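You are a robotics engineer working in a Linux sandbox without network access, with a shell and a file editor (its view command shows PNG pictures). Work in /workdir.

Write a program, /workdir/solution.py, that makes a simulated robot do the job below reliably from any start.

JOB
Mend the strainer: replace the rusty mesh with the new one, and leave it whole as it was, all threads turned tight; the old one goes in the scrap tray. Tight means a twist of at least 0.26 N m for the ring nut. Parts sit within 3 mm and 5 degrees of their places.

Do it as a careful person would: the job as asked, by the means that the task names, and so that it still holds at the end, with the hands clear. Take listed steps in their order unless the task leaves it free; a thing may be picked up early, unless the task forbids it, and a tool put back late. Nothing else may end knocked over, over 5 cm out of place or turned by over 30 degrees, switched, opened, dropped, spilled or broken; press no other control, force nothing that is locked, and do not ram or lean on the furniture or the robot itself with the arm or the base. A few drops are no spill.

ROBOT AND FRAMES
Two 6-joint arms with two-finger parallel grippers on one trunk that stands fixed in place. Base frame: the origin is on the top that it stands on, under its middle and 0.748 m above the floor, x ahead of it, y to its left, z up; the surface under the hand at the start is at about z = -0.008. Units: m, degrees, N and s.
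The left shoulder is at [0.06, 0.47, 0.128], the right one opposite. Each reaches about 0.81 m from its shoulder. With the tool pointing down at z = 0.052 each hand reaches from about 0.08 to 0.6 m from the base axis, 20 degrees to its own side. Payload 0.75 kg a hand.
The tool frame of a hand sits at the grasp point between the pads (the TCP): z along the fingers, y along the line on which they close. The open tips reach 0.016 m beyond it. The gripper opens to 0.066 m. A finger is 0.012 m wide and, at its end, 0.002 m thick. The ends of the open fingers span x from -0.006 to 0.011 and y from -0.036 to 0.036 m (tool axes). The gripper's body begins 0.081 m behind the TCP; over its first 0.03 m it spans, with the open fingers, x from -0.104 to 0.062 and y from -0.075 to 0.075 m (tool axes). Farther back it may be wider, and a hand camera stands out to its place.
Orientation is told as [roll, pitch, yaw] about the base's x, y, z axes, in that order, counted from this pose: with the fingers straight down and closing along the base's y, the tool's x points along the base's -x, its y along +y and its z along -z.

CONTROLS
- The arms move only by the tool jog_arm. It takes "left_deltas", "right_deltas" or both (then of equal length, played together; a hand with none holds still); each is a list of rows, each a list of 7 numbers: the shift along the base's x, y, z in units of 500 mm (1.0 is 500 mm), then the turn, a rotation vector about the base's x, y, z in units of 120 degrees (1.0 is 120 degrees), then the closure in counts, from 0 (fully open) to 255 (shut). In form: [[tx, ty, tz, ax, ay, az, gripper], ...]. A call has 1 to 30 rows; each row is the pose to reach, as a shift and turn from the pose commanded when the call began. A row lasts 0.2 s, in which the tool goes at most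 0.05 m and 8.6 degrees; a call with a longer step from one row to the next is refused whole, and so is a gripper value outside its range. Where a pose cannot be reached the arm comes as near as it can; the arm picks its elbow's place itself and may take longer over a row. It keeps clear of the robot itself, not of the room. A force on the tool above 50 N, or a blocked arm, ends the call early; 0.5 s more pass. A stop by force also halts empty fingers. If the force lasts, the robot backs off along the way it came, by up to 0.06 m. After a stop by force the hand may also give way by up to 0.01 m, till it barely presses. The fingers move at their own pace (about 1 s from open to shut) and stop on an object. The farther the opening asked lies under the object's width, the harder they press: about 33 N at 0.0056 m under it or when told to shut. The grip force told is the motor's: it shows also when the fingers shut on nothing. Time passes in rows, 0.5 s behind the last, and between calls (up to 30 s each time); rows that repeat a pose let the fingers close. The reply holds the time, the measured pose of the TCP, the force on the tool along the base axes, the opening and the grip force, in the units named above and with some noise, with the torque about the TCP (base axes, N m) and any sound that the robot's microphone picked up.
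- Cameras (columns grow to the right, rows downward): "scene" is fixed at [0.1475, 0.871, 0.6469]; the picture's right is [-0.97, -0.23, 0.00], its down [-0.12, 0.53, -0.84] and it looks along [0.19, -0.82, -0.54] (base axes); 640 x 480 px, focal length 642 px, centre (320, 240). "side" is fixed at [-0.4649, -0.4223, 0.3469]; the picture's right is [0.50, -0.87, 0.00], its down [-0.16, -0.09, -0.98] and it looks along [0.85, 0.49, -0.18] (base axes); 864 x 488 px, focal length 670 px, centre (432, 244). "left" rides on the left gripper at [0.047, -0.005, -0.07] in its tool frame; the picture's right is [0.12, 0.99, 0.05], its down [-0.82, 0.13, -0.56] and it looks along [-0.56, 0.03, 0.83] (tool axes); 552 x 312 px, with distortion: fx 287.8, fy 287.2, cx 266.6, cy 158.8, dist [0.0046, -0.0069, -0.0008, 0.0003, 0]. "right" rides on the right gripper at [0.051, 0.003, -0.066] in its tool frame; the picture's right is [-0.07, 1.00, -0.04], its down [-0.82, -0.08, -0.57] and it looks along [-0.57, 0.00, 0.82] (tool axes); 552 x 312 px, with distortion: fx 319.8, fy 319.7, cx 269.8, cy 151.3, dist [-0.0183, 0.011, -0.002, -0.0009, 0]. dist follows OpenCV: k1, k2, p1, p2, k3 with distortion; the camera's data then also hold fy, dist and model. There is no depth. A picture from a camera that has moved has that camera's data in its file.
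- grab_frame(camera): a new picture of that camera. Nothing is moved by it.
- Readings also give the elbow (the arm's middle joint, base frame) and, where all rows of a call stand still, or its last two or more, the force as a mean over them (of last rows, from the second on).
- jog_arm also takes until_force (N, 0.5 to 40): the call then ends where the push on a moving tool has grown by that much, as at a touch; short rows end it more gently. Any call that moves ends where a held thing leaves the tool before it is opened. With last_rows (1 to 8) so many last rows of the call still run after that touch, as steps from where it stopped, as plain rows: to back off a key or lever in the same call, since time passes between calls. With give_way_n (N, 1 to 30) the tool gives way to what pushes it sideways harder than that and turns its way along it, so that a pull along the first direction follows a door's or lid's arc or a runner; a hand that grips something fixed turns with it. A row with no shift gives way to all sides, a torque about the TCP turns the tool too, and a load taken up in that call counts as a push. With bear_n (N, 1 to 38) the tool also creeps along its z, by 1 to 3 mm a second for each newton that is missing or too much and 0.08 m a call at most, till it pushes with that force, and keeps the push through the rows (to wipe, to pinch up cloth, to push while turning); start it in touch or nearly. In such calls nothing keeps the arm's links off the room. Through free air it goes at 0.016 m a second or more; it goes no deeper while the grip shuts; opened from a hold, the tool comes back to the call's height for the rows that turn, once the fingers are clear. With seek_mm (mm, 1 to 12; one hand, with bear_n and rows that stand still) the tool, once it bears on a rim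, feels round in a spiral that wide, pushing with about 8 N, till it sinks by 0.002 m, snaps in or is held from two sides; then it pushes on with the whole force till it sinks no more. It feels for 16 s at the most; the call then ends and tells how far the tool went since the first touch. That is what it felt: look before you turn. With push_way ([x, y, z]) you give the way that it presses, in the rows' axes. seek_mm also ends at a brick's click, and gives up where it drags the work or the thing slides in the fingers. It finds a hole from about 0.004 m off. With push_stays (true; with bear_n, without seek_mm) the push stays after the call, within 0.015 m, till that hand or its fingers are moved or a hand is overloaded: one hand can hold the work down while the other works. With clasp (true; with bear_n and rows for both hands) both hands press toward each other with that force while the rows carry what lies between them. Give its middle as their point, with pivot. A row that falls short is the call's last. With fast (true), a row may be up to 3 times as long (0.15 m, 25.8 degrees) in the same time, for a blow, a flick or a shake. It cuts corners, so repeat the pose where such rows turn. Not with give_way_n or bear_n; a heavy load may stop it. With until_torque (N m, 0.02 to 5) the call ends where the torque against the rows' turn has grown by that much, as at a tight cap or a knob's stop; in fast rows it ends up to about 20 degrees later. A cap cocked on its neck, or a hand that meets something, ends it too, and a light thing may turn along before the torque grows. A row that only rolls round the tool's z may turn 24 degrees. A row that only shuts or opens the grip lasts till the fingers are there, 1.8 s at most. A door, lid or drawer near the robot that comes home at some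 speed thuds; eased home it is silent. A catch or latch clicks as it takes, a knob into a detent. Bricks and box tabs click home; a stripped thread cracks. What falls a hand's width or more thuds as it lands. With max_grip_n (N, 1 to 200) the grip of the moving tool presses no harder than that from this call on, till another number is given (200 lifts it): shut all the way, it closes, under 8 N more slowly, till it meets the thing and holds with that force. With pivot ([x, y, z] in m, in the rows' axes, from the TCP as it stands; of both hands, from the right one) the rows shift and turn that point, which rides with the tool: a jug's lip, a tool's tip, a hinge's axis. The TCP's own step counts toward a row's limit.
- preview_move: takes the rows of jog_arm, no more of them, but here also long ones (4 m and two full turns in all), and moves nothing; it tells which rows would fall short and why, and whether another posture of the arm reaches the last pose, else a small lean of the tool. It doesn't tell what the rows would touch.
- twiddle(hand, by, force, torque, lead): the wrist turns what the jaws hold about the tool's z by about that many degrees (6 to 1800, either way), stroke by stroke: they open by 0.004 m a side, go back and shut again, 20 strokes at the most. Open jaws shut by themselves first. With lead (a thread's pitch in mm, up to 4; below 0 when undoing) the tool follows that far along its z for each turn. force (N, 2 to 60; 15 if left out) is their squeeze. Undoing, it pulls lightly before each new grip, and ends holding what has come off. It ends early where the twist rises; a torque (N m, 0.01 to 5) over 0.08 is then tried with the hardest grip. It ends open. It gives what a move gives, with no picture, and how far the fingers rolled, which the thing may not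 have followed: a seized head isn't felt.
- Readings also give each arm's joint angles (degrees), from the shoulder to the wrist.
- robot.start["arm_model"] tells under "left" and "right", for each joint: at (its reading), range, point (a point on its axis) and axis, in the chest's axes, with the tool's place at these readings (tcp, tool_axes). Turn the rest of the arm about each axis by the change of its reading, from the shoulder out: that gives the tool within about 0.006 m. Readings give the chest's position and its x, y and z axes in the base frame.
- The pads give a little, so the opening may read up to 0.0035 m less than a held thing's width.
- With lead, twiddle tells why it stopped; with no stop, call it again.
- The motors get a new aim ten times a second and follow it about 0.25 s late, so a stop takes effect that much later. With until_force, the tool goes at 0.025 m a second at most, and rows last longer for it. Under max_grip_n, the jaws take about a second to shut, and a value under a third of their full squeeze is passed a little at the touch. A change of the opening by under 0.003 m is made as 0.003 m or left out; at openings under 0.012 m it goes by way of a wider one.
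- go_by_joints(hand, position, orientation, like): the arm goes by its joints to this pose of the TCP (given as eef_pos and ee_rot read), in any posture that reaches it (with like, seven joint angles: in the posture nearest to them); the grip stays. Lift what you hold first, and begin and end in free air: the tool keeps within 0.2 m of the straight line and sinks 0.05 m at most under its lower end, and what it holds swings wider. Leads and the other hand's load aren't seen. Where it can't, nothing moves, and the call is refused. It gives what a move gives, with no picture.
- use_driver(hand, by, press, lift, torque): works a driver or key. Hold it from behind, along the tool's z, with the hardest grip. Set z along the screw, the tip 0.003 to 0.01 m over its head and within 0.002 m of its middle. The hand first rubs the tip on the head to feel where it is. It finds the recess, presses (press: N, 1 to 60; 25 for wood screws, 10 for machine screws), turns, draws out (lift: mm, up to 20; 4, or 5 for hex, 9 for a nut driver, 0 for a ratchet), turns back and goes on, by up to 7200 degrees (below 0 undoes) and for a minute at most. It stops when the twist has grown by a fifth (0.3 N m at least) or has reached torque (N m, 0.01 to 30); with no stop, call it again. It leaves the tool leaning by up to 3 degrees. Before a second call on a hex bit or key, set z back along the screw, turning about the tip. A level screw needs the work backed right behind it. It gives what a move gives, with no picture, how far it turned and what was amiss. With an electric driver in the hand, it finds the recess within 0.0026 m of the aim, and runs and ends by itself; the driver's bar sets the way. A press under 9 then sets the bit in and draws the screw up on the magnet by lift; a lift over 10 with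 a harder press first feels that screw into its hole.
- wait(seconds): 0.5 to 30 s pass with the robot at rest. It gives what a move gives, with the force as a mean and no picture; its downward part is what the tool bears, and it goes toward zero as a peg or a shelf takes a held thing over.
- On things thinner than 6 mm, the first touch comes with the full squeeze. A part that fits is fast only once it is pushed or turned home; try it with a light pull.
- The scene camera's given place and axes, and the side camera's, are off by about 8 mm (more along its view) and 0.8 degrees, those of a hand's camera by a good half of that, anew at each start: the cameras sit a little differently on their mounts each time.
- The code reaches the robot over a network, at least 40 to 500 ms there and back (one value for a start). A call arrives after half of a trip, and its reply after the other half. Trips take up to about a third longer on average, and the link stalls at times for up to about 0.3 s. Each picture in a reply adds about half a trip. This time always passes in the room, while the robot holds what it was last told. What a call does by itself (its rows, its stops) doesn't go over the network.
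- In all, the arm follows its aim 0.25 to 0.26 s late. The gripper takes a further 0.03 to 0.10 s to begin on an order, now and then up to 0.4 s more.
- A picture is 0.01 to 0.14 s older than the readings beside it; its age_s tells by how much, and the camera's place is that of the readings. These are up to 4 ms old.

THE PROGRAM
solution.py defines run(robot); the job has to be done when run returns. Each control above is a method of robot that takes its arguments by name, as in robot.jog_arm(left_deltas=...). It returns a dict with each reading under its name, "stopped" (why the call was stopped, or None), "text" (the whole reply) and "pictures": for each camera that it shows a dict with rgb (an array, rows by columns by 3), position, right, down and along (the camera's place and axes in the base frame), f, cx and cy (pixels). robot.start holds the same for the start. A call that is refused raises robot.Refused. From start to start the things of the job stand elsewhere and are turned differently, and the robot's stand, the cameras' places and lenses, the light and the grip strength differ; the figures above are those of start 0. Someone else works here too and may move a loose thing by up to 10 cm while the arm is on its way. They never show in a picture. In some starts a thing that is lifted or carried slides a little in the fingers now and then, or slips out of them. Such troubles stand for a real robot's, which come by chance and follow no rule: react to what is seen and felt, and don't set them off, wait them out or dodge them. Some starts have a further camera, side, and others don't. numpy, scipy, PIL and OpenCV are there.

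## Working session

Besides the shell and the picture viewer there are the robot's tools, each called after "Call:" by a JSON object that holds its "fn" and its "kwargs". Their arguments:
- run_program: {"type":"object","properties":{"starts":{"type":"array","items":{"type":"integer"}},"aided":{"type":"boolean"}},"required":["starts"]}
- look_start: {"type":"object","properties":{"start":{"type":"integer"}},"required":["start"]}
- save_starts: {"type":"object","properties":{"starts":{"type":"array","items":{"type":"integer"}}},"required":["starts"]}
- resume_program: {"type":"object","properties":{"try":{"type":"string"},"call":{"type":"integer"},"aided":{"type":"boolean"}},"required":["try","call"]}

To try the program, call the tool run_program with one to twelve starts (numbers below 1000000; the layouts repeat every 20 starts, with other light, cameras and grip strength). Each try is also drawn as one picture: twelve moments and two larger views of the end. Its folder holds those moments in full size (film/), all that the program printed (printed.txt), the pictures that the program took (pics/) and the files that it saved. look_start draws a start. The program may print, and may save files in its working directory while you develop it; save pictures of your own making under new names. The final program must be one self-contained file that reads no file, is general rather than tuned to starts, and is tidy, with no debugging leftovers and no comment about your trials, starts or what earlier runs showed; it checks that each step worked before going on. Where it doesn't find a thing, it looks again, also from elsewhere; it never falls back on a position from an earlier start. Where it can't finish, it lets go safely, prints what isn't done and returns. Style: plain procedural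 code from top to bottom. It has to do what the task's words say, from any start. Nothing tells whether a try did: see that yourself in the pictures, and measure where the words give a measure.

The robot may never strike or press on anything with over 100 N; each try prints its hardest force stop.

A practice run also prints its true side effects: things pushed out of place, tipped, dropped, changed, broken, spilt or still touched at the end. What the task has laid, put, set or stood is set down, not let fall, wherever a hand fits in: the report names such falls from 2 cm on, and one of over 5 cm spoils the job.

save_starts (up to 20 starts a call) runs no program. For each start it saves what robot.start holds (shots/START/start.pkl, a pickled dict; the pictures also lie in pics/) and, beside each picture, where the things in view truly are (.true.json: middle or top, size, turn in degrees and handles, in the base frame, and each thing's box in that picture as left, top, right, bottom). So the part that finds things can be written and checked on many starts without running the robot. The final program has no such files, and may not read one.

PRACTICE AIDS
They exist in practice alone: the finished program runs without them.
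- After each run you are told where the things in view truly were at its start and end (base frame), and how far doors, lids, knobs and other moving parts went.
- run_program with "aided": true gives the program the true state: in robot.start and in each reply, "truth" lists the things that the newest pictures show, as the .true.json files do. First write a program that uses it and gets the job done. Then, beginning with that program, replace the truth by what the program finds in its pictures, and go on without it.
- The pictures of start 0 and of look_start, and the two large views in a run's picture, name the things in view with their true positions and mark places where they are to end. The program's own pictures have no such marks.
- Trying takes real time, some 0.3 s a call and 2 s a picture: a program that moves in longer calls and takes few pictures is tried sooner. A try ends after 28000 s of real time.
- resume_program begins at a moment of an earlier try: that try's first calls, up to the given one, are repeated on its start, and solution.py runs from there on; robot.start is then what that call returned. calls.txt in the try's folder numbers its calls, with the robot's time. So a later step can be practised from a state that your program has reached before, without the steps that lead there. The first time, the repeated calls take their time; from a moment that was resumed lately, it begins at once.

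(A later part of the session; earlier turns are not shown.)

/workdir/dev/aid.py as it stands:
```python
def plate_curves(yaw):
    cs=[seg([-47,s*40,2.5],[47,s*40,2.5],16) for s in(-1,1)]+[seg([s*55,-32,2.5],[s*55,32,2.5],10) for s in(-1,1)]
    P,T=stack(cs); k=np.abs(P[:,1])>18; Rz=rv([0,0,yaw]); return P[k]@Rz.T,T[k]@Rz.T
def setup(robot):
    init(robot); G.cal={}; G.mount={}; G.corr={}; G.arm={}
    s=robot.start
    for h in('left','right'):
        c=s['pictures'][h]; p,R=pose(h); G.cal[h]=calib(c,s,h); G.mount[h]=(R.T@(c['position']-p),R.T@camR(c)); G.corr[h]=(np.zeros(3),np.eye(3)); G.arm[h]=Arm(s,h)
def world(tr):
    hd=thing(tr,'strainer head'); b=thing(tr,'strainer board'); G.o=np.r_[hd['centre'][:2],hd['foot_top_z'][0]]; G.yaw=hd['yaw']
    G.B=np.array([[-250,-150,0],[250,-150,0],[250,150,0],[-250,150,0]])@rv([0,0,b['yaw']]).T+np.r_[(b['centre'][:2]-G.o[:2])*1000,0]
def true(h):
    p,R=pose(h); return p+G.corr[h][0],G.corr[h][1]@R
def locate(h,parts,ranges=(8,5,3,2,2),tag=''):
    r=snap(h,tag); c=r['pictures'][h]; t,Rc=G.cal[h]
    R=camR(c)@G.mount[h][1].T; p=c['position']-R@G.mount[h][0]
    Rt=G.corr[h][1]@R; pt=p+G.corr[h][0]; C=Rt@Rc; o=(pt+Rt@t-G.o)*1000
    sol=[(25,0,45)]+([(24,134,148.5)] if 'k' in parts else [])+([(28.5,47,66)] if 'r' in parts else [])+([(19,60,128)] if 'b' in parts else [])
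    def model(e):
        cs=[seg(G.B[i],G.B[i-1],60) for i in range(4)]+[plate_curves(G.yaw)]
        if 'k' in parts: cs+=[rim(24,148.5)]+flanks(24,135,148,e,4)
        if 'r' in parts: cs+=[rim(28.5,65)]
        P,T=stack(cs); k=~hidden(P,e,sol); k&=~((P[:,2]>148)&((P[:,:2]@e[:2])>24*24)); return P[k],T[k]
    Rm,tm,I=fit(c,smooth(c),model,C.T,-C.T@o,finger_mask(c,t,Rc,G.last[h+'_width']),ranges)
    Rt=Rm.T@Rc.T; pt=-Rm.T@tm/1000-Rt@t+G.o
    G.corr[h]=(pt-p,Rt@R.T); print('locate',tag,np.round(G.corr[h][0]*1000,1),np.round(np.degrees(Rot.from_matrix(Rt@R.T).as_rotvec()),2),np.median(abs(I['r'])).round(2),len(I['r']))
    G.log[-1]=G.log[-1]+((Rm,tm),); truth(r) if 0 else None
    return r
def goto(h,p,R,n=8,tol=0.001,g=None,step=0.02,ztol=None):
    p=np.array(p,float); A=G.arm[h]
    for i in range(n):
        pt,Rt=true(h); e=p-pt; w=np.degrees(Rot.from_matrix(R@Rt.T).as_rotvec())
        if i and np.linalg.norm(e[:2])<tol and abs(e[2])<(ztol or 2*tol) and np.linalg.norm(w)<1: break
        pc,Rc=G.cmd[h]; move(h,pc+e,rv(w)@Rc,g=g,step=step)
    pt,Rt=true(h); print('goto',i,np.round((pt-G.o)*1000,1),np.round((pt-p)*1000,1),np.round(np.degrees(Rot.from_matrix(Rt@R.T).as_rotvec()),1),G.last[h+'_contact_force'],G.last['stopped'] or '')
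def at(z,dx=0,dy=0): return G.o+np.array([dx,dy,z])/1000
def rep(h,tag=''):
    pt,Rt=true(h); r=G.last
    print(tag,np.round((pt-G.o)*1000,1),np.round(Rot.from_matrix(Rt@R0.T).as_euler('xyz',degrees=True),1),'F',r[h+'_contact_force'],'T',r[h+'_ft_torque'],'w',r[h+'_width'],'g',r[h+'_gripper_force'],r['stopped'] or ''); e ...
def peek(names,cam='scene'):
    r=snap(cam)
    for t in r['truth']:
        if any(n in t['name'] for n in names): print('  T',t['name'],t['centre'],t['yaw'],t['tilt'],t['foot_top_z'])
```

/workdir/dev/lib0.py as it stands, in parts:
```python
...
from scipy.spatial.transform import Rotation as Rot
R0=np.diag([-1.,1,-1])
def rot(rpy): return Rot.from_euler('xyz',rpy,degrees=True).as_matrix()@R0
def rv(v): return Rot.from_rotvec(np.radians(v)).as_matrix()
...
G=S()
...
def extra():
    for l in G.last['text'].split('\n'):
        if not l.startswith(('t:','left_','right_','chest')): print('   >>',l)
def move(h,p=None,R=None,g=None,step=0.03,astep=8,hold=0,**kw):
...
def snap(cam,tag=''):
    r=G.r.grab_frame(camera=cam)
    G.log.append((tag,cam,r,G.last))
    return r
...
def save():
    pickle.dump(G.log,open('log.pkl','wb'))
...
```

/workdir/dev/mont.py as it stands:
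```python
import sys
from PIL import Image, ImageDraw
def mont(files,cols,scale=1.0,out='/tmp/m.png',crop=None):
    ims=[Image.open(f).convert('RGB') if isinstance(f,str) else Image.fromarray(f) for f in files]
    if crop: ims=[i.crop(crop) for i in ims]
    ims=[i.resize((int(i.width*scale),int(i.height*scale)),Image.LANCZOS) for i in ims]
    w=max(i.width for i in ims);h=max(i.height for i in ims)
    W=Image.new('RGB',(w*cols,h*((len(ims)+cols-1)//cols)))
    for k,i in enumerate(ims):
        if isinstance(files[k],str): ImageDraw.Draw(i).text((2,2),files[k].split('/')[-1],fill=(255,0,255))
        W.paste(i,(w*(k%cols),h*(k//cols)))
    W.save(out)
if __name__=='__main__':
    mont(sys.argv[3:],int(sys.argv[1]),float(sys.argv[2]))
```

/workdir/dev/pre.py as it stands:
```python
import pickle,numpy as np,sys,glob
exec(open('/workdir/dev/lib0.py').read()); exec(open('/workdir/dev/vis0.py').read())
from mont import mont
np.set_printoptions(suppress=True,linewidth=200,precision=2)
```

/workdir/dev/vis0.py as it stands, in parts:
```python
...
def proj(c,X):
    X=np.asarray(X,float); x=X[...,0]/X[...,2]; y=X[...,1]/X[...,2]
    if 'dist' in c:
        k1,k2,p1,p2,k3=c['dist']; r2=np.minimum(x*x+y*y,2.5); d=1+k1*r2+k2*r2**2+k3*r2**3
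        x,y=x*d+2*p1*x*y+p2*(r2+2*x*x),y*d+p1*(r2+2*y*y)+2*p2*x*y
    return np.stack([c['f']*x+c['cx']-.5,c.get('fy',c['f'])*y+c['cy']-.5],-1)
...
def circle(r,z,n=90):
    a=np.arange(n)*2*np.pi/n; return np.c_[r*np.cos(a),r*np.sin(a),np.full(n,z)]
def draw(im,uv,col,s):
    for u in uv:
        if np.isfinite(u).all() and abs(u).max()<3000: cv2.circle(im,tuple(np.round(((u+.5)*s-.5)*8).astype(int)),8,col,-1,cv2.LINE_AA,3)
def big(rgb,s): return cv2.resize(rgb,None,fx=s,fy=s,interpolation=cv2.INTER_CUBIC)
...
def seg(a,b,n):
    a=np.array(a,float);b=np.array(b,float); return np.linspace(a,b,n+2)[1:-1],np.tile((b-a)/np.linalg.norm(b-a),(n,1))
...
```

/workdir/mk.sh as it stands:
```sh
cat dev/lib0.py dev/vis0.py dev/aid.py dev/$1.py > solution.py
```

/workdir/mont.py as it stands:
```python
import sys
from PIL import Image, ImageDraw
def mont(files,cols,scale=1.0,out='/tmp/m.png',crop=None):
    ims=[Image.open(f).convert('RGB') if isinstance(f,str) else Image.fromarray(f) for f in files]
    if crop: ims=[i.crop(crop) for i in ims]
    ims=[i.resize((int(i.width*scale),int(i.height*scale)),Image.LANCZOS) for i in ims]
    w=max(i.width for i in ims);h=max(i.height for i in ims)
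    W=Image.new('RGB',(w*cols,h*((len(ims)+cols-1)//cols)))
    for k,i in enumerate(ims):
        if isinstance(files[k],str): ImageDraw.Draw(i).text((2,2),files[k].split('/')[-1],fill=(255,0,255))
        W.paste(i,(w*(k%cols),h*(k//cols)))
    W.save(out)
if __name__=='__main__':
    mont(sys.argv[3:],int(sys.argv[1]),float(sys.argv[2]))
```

View /tmp/m.png

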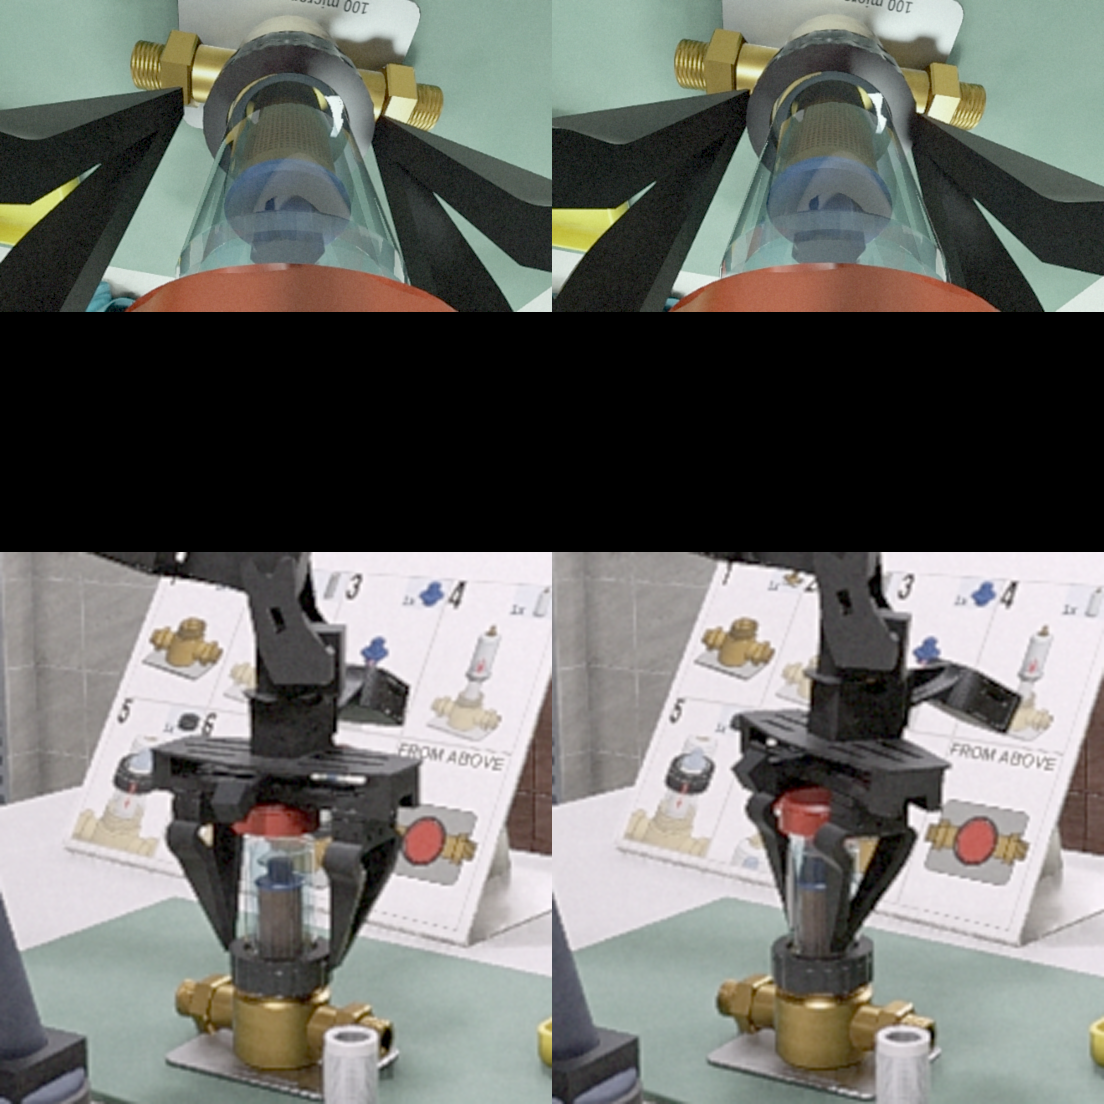

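```bash
cd /workdir; python3 - <<'E'
s=open('dev/aid.py').read()
s=s.replace("def locate(h,parts,ranges=(8,5,3,2,2),tag=''):","def locate(h,parts,ranges=(12,8,5,3,2,2),tag='',sig=(4,4,3,.5,.5,2)):")
s=s.replace("cs=[seg(G.B[i],G.B[i-1],60) for i in range(4)]+[plate_curves(G.yaw)]","cs=([seg(G.B[i],G.B[i-1],60) for i in range(4)] if 'B' in parts else [])+[plate_curves(G.yaw)]")
s=s.replace("G.last[h+'_width']),ranges)","G.last[h+'_width']),ranges,sig)")
s+='''
def servo(h,parts,z,R,n=3,dx=0,dy=0):
    goto(h,at(z,dx,dy),R,n=2)
    for i in range(n):
        locate(h,parts); e=true(h)[0]-at(z,dx,dy)
        if np.linalg.norm(e[:2])<.001 and abs(e[2])<.002: break
        goto(h,at(z,dx,dy),R,n=5)
def pull(h,mm,step=3,names=()):
    p,R=G.cmd[h]
    for d in np.arange(step,mm+.1,step):
        move(h,p+[0,0,d/1000],hold=2); rep(h,f'pull{d}')
def lower(h,z,f=6):
    while True:
        p,R=G.cmd[h]; move(h,p-[0,0,.002],hold=1)
        if G.last[h+'_contact_force'][2]>f or true(h)[0][2]<at(z)[2]: break
    rep(h,'low')
def put(h,dx,dy,z,zup,R):
    goto(h,at(zup),R,n=2); goto(h,at(zup,dx,dy),R,n=2); goto(h,at(z+10,dx,dy),R,n=3); lower(h,z-12); snap(h,'put'); move(h,g=0,hold=1); goto(h,at(z+50,dx,dy),R,n=1); snap(h,'putup');goto(h,at(zup,dx,dy),R,n=1)
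'''
open('dev/aid.py','w').write(s)
E
cat > dev/e4.py <<'E'
def run(robot):
    setup(robot); world(robot.start); h='left'; V=rot([0,0,0])
    move('right',[0.25,-0.25,0.2])
    G.corr[h]=(np.array([-.006,-.0125,.003]),rv([-3,-2.5,-.8]))
    goto(h,at(195,-40),V,n=2); locate(h,'Bkr',(20,12,8,5,3,2,2),sig=(10,10,10,4,4,4))
    servo(h,'Bkr',180,V); servo(h,'kr',152,V)
    move(h,g=255,hold=1); rep(h,'grip'); snap(h,'knobgrip')
    pull(h,39); peek(['head','knob','bowl'],'side'); snap(h,'knobup')
    save()
E
sh mk.sh e4
```

```text
(no output)
```

Call:
{"fn": "run_program", "kwargs": {"starts": [0], "aided": true}}

```text
start 0: the program ran to its end; ended at 40 s after 37 calls; force stops 0; side effects: wf knob is still touched; picture: runs/006_start0/film.png
truly, at the start (base frame, m): new mesh middle [0.179, -0.057, 0.028], turned 170.0 degrees; swirl plug middle [0.251, 0.028, 0.104], turned -91.0 degrees; strainer bowl middle [0.251, 0.028, 0.098], turned -91.0 degrees; ring nut middle [0.251, 0.028, 0.057], turned -91.0 degrees; drain knob middle [0.251, 0.028, 0.142], turned -91.0 degrees; rusty mesh middle [0.251, 0.028, 0.074], turned -91.0 degrees; scrap top [0.351, -0.157, 0.004], turned 83.0 degrees; strainer head middle [0.251, 0.028, 0.03], turned -91.0 degrees; strainer board middle [0.312, 0.033, -0.004], turned -95.0 degrees; scrap tray middle [0.351, -0.157, 0.011], turned 83.0 degrees; teal t-shirt middle [0.581, -0.168, 0.024], its own corners (two of the hem, then the upper outer ends) [[0.66, -0.171, -0.006], [0.587, -0.172, -0.006], [0.541, -0.065, -0.007], [0.628, -0.249, -0.007]], the middle of its top edge [0.499, -0.137, -0.003], 20% lying open; strainer leaflet middle [0.627, 0.222, 0.125], turned -100.0 degrees
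truly, at the end (base frame, m): new mesh middle [0.179, -0.057, 0.028], turned 170.0 degrees; swirl plug middle [0.25, 0.029, 0.104], turned -91.0 degrees; strainer bowl middle [0.25, 0.028, 0.098], turned -90.0 degrees; ring nut middle [0.25, 0.029, 0.057], turned -91.0 degrees; drain knob middle [0.25, 0.027, 0.181], turned -91.0 degrees; rusty mesh middle [0.25, 0.029, 0.074], turned -91.0 degrees; scrap top [0.351, -0.157, 0.004], turned 83.0 degrees; strainer head middle [0.25, 0.029, 0.03], turned -91.0 degrees; strainer board middle [0.312, 0.033, -0.004], turned -95.0 degrees; scrap tray middle [0.351, -0.157, 0.011], turned 83.0 degrees; folded teal t-shirt middle [0.517, -0.446, 0.028], turned 85.0 degrees; teal t-shirt middle [0.581, -0.168, 0.024], its own corners (two of the hem, then the upper outer ends) [[0.66, -0.171, -0.006], [0.587, -0.172, -0.006], [0.541, -0.065, -0.007], [0.628, -0.249, -0.007]], the middle of its top edge [0.499, -0.137, -0.003], 20% lying open; folded teal t-shirt middle [0.516, -0.441, 0.006], turned 84.0 degrees; linen tray middle [0.517, -0.443, -0.002], turned 85.0 degrees; strainer leaflet middle [0.627, 0.222, 0.125], turned -100.0 degrees
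30.0, -110.0]
pull3.0 [-1.000e-01 -6.000e-01  1.539e+02] [-0.2 -0.2  0.1] F [-0.1, -1.6, -0.8] T [-0.14, -0.07, -0.02] w 0.0468 g 32.4 
   >> left joints allow a turn about the tool's z of: [230.0, -110.0]
pull6.0 [ -0.5   0.4 154.4] [0.2 0.  0.1] F [-0.6, 2.1, -11.0] T [-0.33, -0.14, 0.03] w 0.0468 g 33.0 
   >> left joints allow a turn about the tool's z of: [230.0, -110.0]
pull9.0 [ -0.7   0.3 158. ] [0.2 0.  0.1] F [-0.5, 0.7, -2.6] T [-0.09, -0.06, 0.02] w 0.0468 g 32.7 
   >> left joints allow a turn about the tool's z of: [230.0, -110.0]
   >> heard: pop
pull12.0 [ -1.    0.6 161.3] [ 0.1 -0.1  0.1] F [-0.7, 0.7, -2.1] T [-0.07, -0.06, 0.01] w 0.0468 g 33.4 
   >> left joints allow a turn about the tool's z of: [230.0, -110.0]
pull15.0 [ -1.1   0.5 163.2] [0.2 0.  0.1] F [0.4, 0.8, -2.8] T [-0.08, -0.02, -0.06] w 0.0468 g 32.9 
   >> left joints allow a turn about the tool's z of: [230.0, -110.0]
pull18.0 [ -1.2   0.9 166.1] [0.3 0.  0.1] F [0.2, 0.2, -3.0] T [-0.11, -0.08, -0.02] w 0.0468 g 32.9 
   >> left joints allow a turn about the tool's z of: [230.0, -110.0]
pull21.0 [ -1.1   0.4 169. ] [ 0.1 -0.1  0.1] F [-0.3, 0.6, -4.4] T [-0.14, -0.04, 0.01] w 0.0468 g 32.7 
   >> left joints allow a turn about the tool's z of: [230.0, -110.0]
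pull24.0 [ -1.2   0.  172.5] [ 0.1 -0.1  0.1] F [0.1, 0.5, -2.8] T [-0.1, -0.07, -0.02] w 0.0468 g 33.1 
   >> left joints allow a turn about the tool's z of: [230.0, -110.0]
pull27.0 [ -0.7  -0.5 178.9] [ 0.  -0.2 -0. ] F [-0.4, 2.3, -2.3] T [-0.14, -0.04, 0.03] w 0.0468 g 33.2 
   >> left joints allow a turn about the tool's z of: [230.0, -110.0]
pull30.0 [ -0.6  -0.9 184.4] [-0.1 -0.2 -0. ] F [-1.2, 2.5, -3.0] T [-0.13, -0.05, 0.01] w 0.0468 g 32.9 
   >> left joints allow a turn about the tool's z of: [230.0, -110.0]
pull33.0 [ -0.7  -0.9 188.1] [-0.2 -0.2 -0. ] F [-1.8, 2.8, -2.4] T [-0.07, -0.07, -0.01] w 0.0468 g 32.6 
   >> left joints allow a turn about the tool's z of: [230.0, -110.0]
pull36.0 [ -0.5  -0.9 191.8] [-0.2 -0.3 -0.1] F [-0.9, 1.5, -2.1] T [-0.09, -0.05, 0.01] w 0.0468 g 33.3 
   >> left joints allow a turn about the tool's z of: [230.0, -110.0]
pull39.0 [ -0.6  -0.8 193.6] [-0.1 -0.3 -0.1] F [-1.8, 2.8, -2.8] T [-0.11, -0.07, -0.01] w 0.0468 g 33.3 
   >> left joints allow a turn about the tool's z of: [230.0, -110.0]
  T strainer bowl [0.25, 0.028, 0.098] -90.0 0 [0.05, 0.145]
  T drain knob [0.25, 0.027, 0.181] -91.0 0 [0.173, 0.19]
  T strainer head [0.25, 0.029, 0.03] -91.0 0 [0.0, 0.06]
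```

```bash
cd /workdir; python3 - <<'E'
s=open('dev/lib0.py').read()
s=s.replace("if not l.startswith(('t:','left_','right_','chest')):","if not l.startswith(('t:','left_','right_','chest')) and 'joints allow' not in l:")
s=s.replace("R0=np.diag","np.set_printoptions(suppress=True)\nR0=np.diag",1)
open('dev/lib0.py','w').write(s)
s=open('dev/aid.py').read()
s=s.replace("""        move(h,p+[0,0,d/1000],hold=2); rep(h,f'pull{d}')""","""        move(h,p+[0,0,d/1000],hold=2); print('pull',d,round((true(h)[0]-G.o)[2]*1000,1),G.last[h+'_contact_force'][2],G.last.get('heard',''),end=' | ')
    rep(h)""")
s=s.replace("print('goto',i,","0 and print('goto',i,").replace("print('locate',","0 and print('locate',")
open('dev/aid.py','w').write(s)
E
cat > dev/e5.py <<'E'
def run(robot):
    setup(robot); world(robot.start); h='left'; V=rot([0,0,0])
    move('right',[0.25,-0.25,0.2])
    G.corr[h]=(np.array([-.006,-.0125,.003]),rv([-3,-2.5,-.8]))
    goto(h,at(195,-40),V,n=2); locate(h,'Bkr',(20,12,8,5,3,2,2),sig=(10,10,10,4,4,4))
    servo(h,'Bkr',180,V); servo(h,'kr',152,V)
    move(h,g=255,hold=1); pull(h,12,1.5)
    put(h,100,170,18,190,V); peek(['knob'])
    goto(h,at(190,-40),V,n=2); locate(h,'rb',tag='noknob')
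    servo(h,'rb',170,V); servo(h,'rb',120,V); servo(h,'rb',90,V); servo(h,'rb',78,V); lower(h,62); locate(h,'rb'); rep(h); snap('side')
    servo(h,'rb',72,V)
    move(h,g=255,hold=1); rep(h,'grip'); snap(h)
    for i in range(5):
        G.last=robot.twiddle(hand=h,by=-180,force=40,lead=-2); rep(h,'tw'); peek(['ring','head'],'side')
        if G.last[h+'_gripper_force']>5: break
    snap(h)
    save()
E
sh mk.sh e5
```

```text
(no output)
```

Call:
{"fn": "run_program", "kwargs": {"starts": [0], "aided": true}}

```text
start 0: the program ran to its end; ended at 310 s after 129 calls; force stops 0; side effects: none; picture: runs/007_start0/film.png
truly, at the start (base frame, m): new mesh middle [0.179, -0.057, 0.028], turned 170.0 degrees; swirl plug middle [0.251, 0.028, 0.104], turned -91.0 degrees; strainer bowl middle [0.251, 0.028, 0.098], turned -91.0 degrees; ring nut middle [0.251, 0.028, 0.057], turned -91.0 degrees; drain knob middle [0.251, 0.028, 0.142], turned -91.0 degrees; rusty mesh middle [0.251, 0.028, 0.074], turned -91.0 degrees; scrap top [0.351, -0.157, 0.004], turned 83.0 degrees; strainer head middle [0.251, 0.028, 0.03], turned -91.0 degrees; strainer board middle [0.312, 0.033, -0.004], turned -95.0 degrees; scrap tray middle [0.351, -0.157, 0.011], turned 83.0 degrees; teal t-shirt middle [0.581, -0.168, 0.024], its own corners (two of the hem, then the upper outer ends) [[0.66, -0.171, -0.006], [0.587, -0.172, -0.006], [0.541, -0.065, -0.007], [0.628, -0.249, -0.007]], the middle of its top edge [0.499, -0.137, -0.003], 20% lying open; strainer leaflet middle [0.627, 0.222, 0.125], turned -100.0 degrees
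truly, at the end (base frame, m): new mesh middle [0.178, -0.057, 0.028], turned 170.0 degrees; swirl plug middle [0.255, 0.056, 0.104], turned -37.0 degrees; strainer bowl middle [0.254, 0.056, 0.098], turned 25.0 degrees; ring nut middle [0.255, 0.056, 0.059], turned -89.0 degrees; drain knob middle [0.357, 0.198, 0.008], turned -93.0 degrees; rusty mesh middle [0.255, 0.056, 0.074], turned -37.0 degrees; scrap top [0.35, -0.157, 0.004], turned 83.0 degrees; strainer head middle [0.255, 0.056, 0.03], turned -39.0 degrees; strainer board middle [0.312, 0.033, -0.004], turned -95.0 degrees; scrap tray middle [0.35, -0.157, 0.011], turned 83.0 degrees; folded teal t-shirt middle [0.517, -0.446, 0.028], turned 85.0 degrees; teal t-shirt middle [0.581, -0.168, 0.024], its own corners (two of the hem, then the upper outer ends) [[0.66, -0.171, -0.006], [0.587, -0.172, -0.006], [0.541, -0.065, -0.007], [0.628, -0.249, -0.007]], the middle of its top edge [0.499, -0.137, -0.003], 20% lying open; folded teal t-shirt middle [0.516, -0.441, 0.006], turned 84.0 degrees; linen tray middle [0.517, -0.443, -0.002], turned 85.0 degrees; strainer leaflet middle [0.627, 0.222, 0.125], turned -100.0 degrees
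pull 1.5 153.2 -0.1  | pull 3.0 153.3 -3.5  | pull 4.5 153.3 -5.1  | pull 6.0 153.3 -5.3  | pull 7.5 153.4 -7.8  | pull 9.0 153.5 -7.9  | pull 10.5 153.8 -9.6  | pull 12.0 156.5 -1.4 pop |  [  0.7  -0.5 156.5] [1.2 0.6 1.2] F [-1.3, 4.8, -1.4] T [0.05, 0.06, -0.01] w 0.0468 g 32.6 
   >> heard: pop
low [103.2 168.   20.7] [-0.5 -0.2 -0. ] F [-0.8, 2.3, 7.1] T [-0.02, 0.24, -0.05] w 0.0468 g 32.9 
  T drain knob [0.357, 0.198, 0.008] -93.0 0 [0.0, 0.016]
low [-0.2 -1.  64.1] [-1.2 -0.5  0.6] F [0.4, -1.3, 6.5] T [0.0, -0.08, 0.02] w 0.0657 g 0.0 
 [ 0.7 -1.8 62.9] [-1.2 -0.5 -0.1] F [0.4, -1.3, 6.5] T [0.0, -0.08, 0.02] w 0.0657 g 0.0 
grip [ 0.3 -1.  73.6] [-0.4 -0.4  0. ] F [1.9, -4.2, 0.0] T [0.15, 0.06, 0.0] w 0.0366 g 33.2 
tw [ 7.  10.8 82.9] [-1.1  0.6 60.9] F [-0.6, 3.8, -0.9] T [-0.12, -0.02, -0.03] w 0.066 g 0.0 
   >> fingers rolled: -180.0
   >> strokes: 4
  T ring nut [0.256, 0.047, 0.057] 12.0 0 [0.048, 0.067]
  T strainer head [0.256, 0.047, 0.03] -52.0 0 [0.0, 0.06]
tw [ 9.1 14.7 85.8] [-1.  -0.3 60.4] F [-0.5, 1.4, -0.4] T [-0.11, -0.07, 0.03] w 0.0564 g 0.0 
   >> fingers rolled: -180.0
   >> strokes: 3
  T ring nut [0.255, 0.047, 0.058] 80.0 0 [0.048, 0.067]
  T strainer head [0.255, 0.047, 0.03] -52.0 0 [0.0, 0.06]
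tw [ 8.2 16.9 86. ] [-0.1 -0.8 58.6] F [-2.1, 3.5, -0.9] T [-0.08, -0.03, 0.05] w 0.0592 g 0.0 
   >> fingers rolled: -180.0
   >> strokes: 2
  T ring nut [0.255, 0.048, 0.058] 163.0 0 [0.049, 0.068]
  T strainer head [0.255, 0.048, 0.03] -52.0 0 [0.0, 0.06]
tw [ 8.  19.5 90.7] [ 0.2 -1.5 86.4] F [-1.5, 2.0, -0.6] T [-0.11, -0.06, -0.02] w 0.0583 g 0.1 
   >> fingers rolled: -180.0
   >> strokes: 2
  T ring nut [0.255, 0.052, 0.058] -123.0 0 [0.049, 0.068]
  T strainer head [0.255, 0.052, 0.03] -41.0 0 [0.0, 0.06]
tw [10.9 21.9 95.4] [  1.7   1.  -30. ] F [-0.9, 2.9, -1.9] T [-0.12, -0.03, 0.0] w 0.058 g 0.0 
   >> fingers rolled: -180.0
   >> strokes: 3
  T ring nut [0.255, 0.056, 0.059] -89.0 0 [0.049, 0.068]
  T strainer head [0.255, 0.056, 0.03] -39.0 0 [0.0, 0.06]
```

```bash
cd /workdir; cat $(ls -d runs/* | tail -1)/printed.txt | head -12
```

```text
pull 1.5 153.2 -0.1  | pull 3.0 153.3 -3.5  | pull 4.5 153.3 -5.1  | pull 6.0 153.3 -5.3  | pull 7.5 153.4 -7.8  | pull 9.0 153.5 -7.9  | pull 10.5 153.8 -9.6  | pull 12.0 156.5 -1.4 pop |  [  0.7  -0.5 156.5] [1.2 0.6 1.2] F [-1.3, 4.8, -1.4] T [0.05, 0.06, -0.01] w 0.0468 g 32.6 
   >> heard: pop
low [103.2 168.   20.7] [-0.5 -0.2 -0. ] F [-0.8, 2.3, 7.1] T [-0.02, 0.24, -0.05] w 0.0468 g 32.9 
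  T drain knob [0.357, 0.198, 0.008] -93.0 0 [0.0, 0.016]
low [-0.2 -1.  64.1] [-1.2 -0.5  0.6] F [0.4, -1.3, 6.5] T [0.0, -0.08, 0.02] w 0.0657 g 0.0 
 [ 0.7 -1.8 62.9] [-1.2 -0.5 -0.1] F [0.4, -1.3, 6.5] T [0.0, -0.08, 0.02] w 0.0657 g 0.0 
grip [ 0.3 -1.  73.6] [-0.4 -0.4  0. ] F [1.9, -4.2, 0.0] T [0.15, 0.06, 0.0] w 0.0366 g 33.2 
tw [ 7.  10.8 82.9] [-1.1  0.6 60.9] F [-0.6, 3.8, -0.9] T [-0.12, -0.02, -0.03] w 0.066 g 0.0 
   >> fingers rolled: -180.0
   >> strokes: 4
  T ring nut [0.256, 0.047, 0.057] 12.0 0 [0.048, 0.067]
  T strainer head [0.256, 0.047, 0.03] -52.0 0 [0.0, 0.06]
```

```bash
cd /workdir; cat > /tmp/a.py <<'E'
exec(open('/workdir/dev/pre.py').read())
L=pickle.load(open('runs/007_start0/log.pkl','rb'))
ims=[]
for i,l in enumerate(L):
    c=l[2]['pictures'][l[1]]
    if len(l)>4:
        Rm,tm=l[4]; e=-Rm.T@tm; print(i,l[0],e,(np.array(c['position'])-[.251,.028,0])*1000-e)
        im=big(c['rgb'],1.5)
        for P in(circle(28.5,65),circle(28.5,47),circle(19,128)): draw(im,proj(c,P@Rm.T+tm),(0,255,255),1.5)
        ims.append(im[:400,150:650])
    else: print(i,l[0],l[1])
mont(ims[-9:],3,1)
E
rm -f /tmp/m.png; python3 /tmp/a.py
```

```text
0  [-85.94  -5.03 267.24] [ 7.54  7.43 -4.94]
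1  [-43.18  -5.34 257.2 ] [ 7.18  5.84 -6.6 ]
2  [-46.11  -6.45 254.21] [ 7.21  5.95 -6.21]
3  [-47.31  -7.14 226.73] [ 8.91  8.34 -4.83]
4  [-44.86  -6.7  227.13] [ 8.26  9.3  -4.53]
5 put left
6 putup left
7  scene
8 noknob [-86.81  -6.14 266.9 ] [ 8.11  7.94 -3.5 ]
9  [-41.    -6.25 242.21] [ 5.3   8.05 -3.01]
10  [-46.9   -5.39 247.09] [ 5.6   8.19 -3.89]
11  [-44.9   -4.94 246.45] [ 4.4   7.64 -3.65]
12  [-44.99  -4.34 192.89] [ 3.19  7.44 -3.29]
13  [-45.51  -7.2  193.65] [ 3.21  8.7  -2.95]
14  [-44.84  -7.29 158.94] [ 2.04 10.49 -1.74]
15  [-43.6   -7.03 159.99] [ 0.2  11.73  2.81]
16  [-43.8   -6.72 164.34] [-0.9  13.12  5.46]
17  [-45.99  -5.87 156.18] [-0.91 14.07  3.42]
18  [-45.88  -5.06 154.18] [-1.22 14.16  2.22]
19  [-45.3   -5.69 137.77] [-2.   14.49  3.53]
20  side
21  [-45.21  -5.12 145.82] [-2.29 14.22  4.98]
22  [-44.2   -6.22 144.62] [-3.   14.42  6.08]
23  [-46.07  -5.04 148.43] [-2.73 14.44  5.37]
24  left
25  side
26  side
27  side
28  side
29  side
30  left
```

View /tmp/m.png

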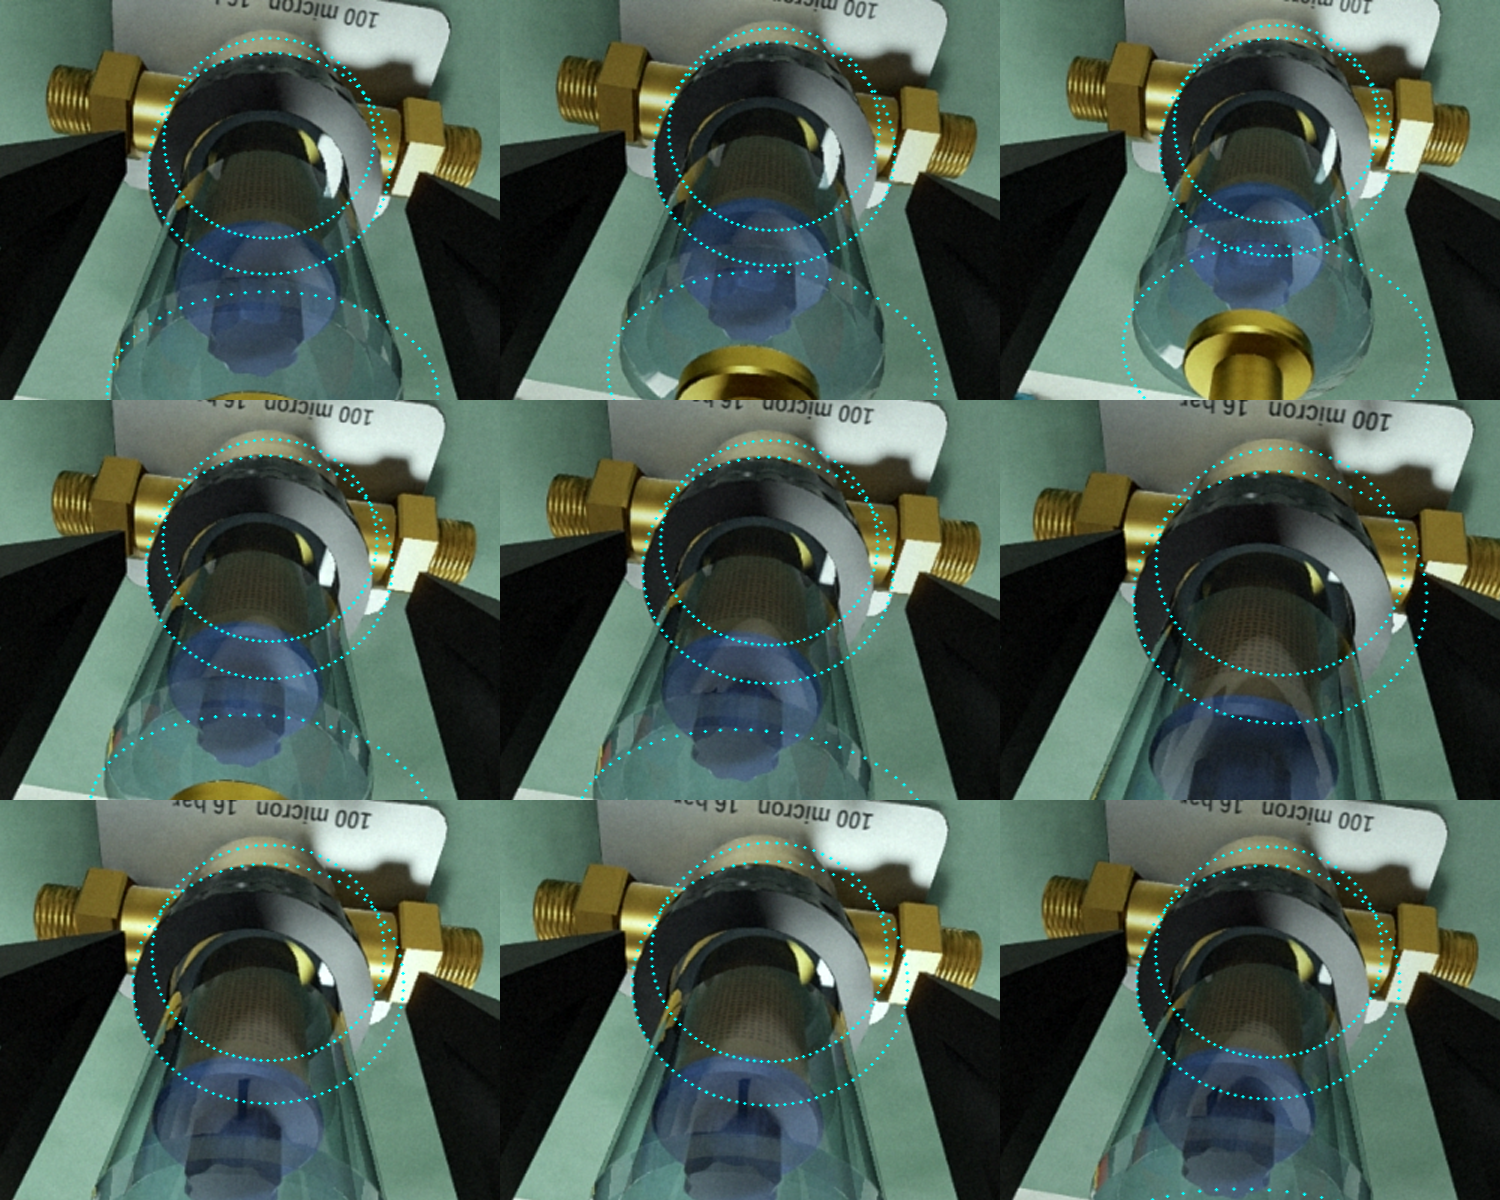

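```bash
cd /workdir; cat > /tmp/a.py <<'E'
exec(open('/workdir/dev/pre.py').read())
L=pickle.load(open('runs/007_start0/log.pkl','rb'))
ga=lambda im:(255*(im/255.)**0.7).astype(np.uint8)
g=lambda i:ga(L[i][2]['pictures'][L[i][1]]['rgb'])
a=big(g(12)[0:210,140:440],4); b=big(g(20)[245:405,345:475],5.2)
mont([np.hstack([a[:832],b[:832]])],1,0.85)
E
rm -f /tmp/m.png; python3 /tmp/a.py
```

```text
(no output)
```

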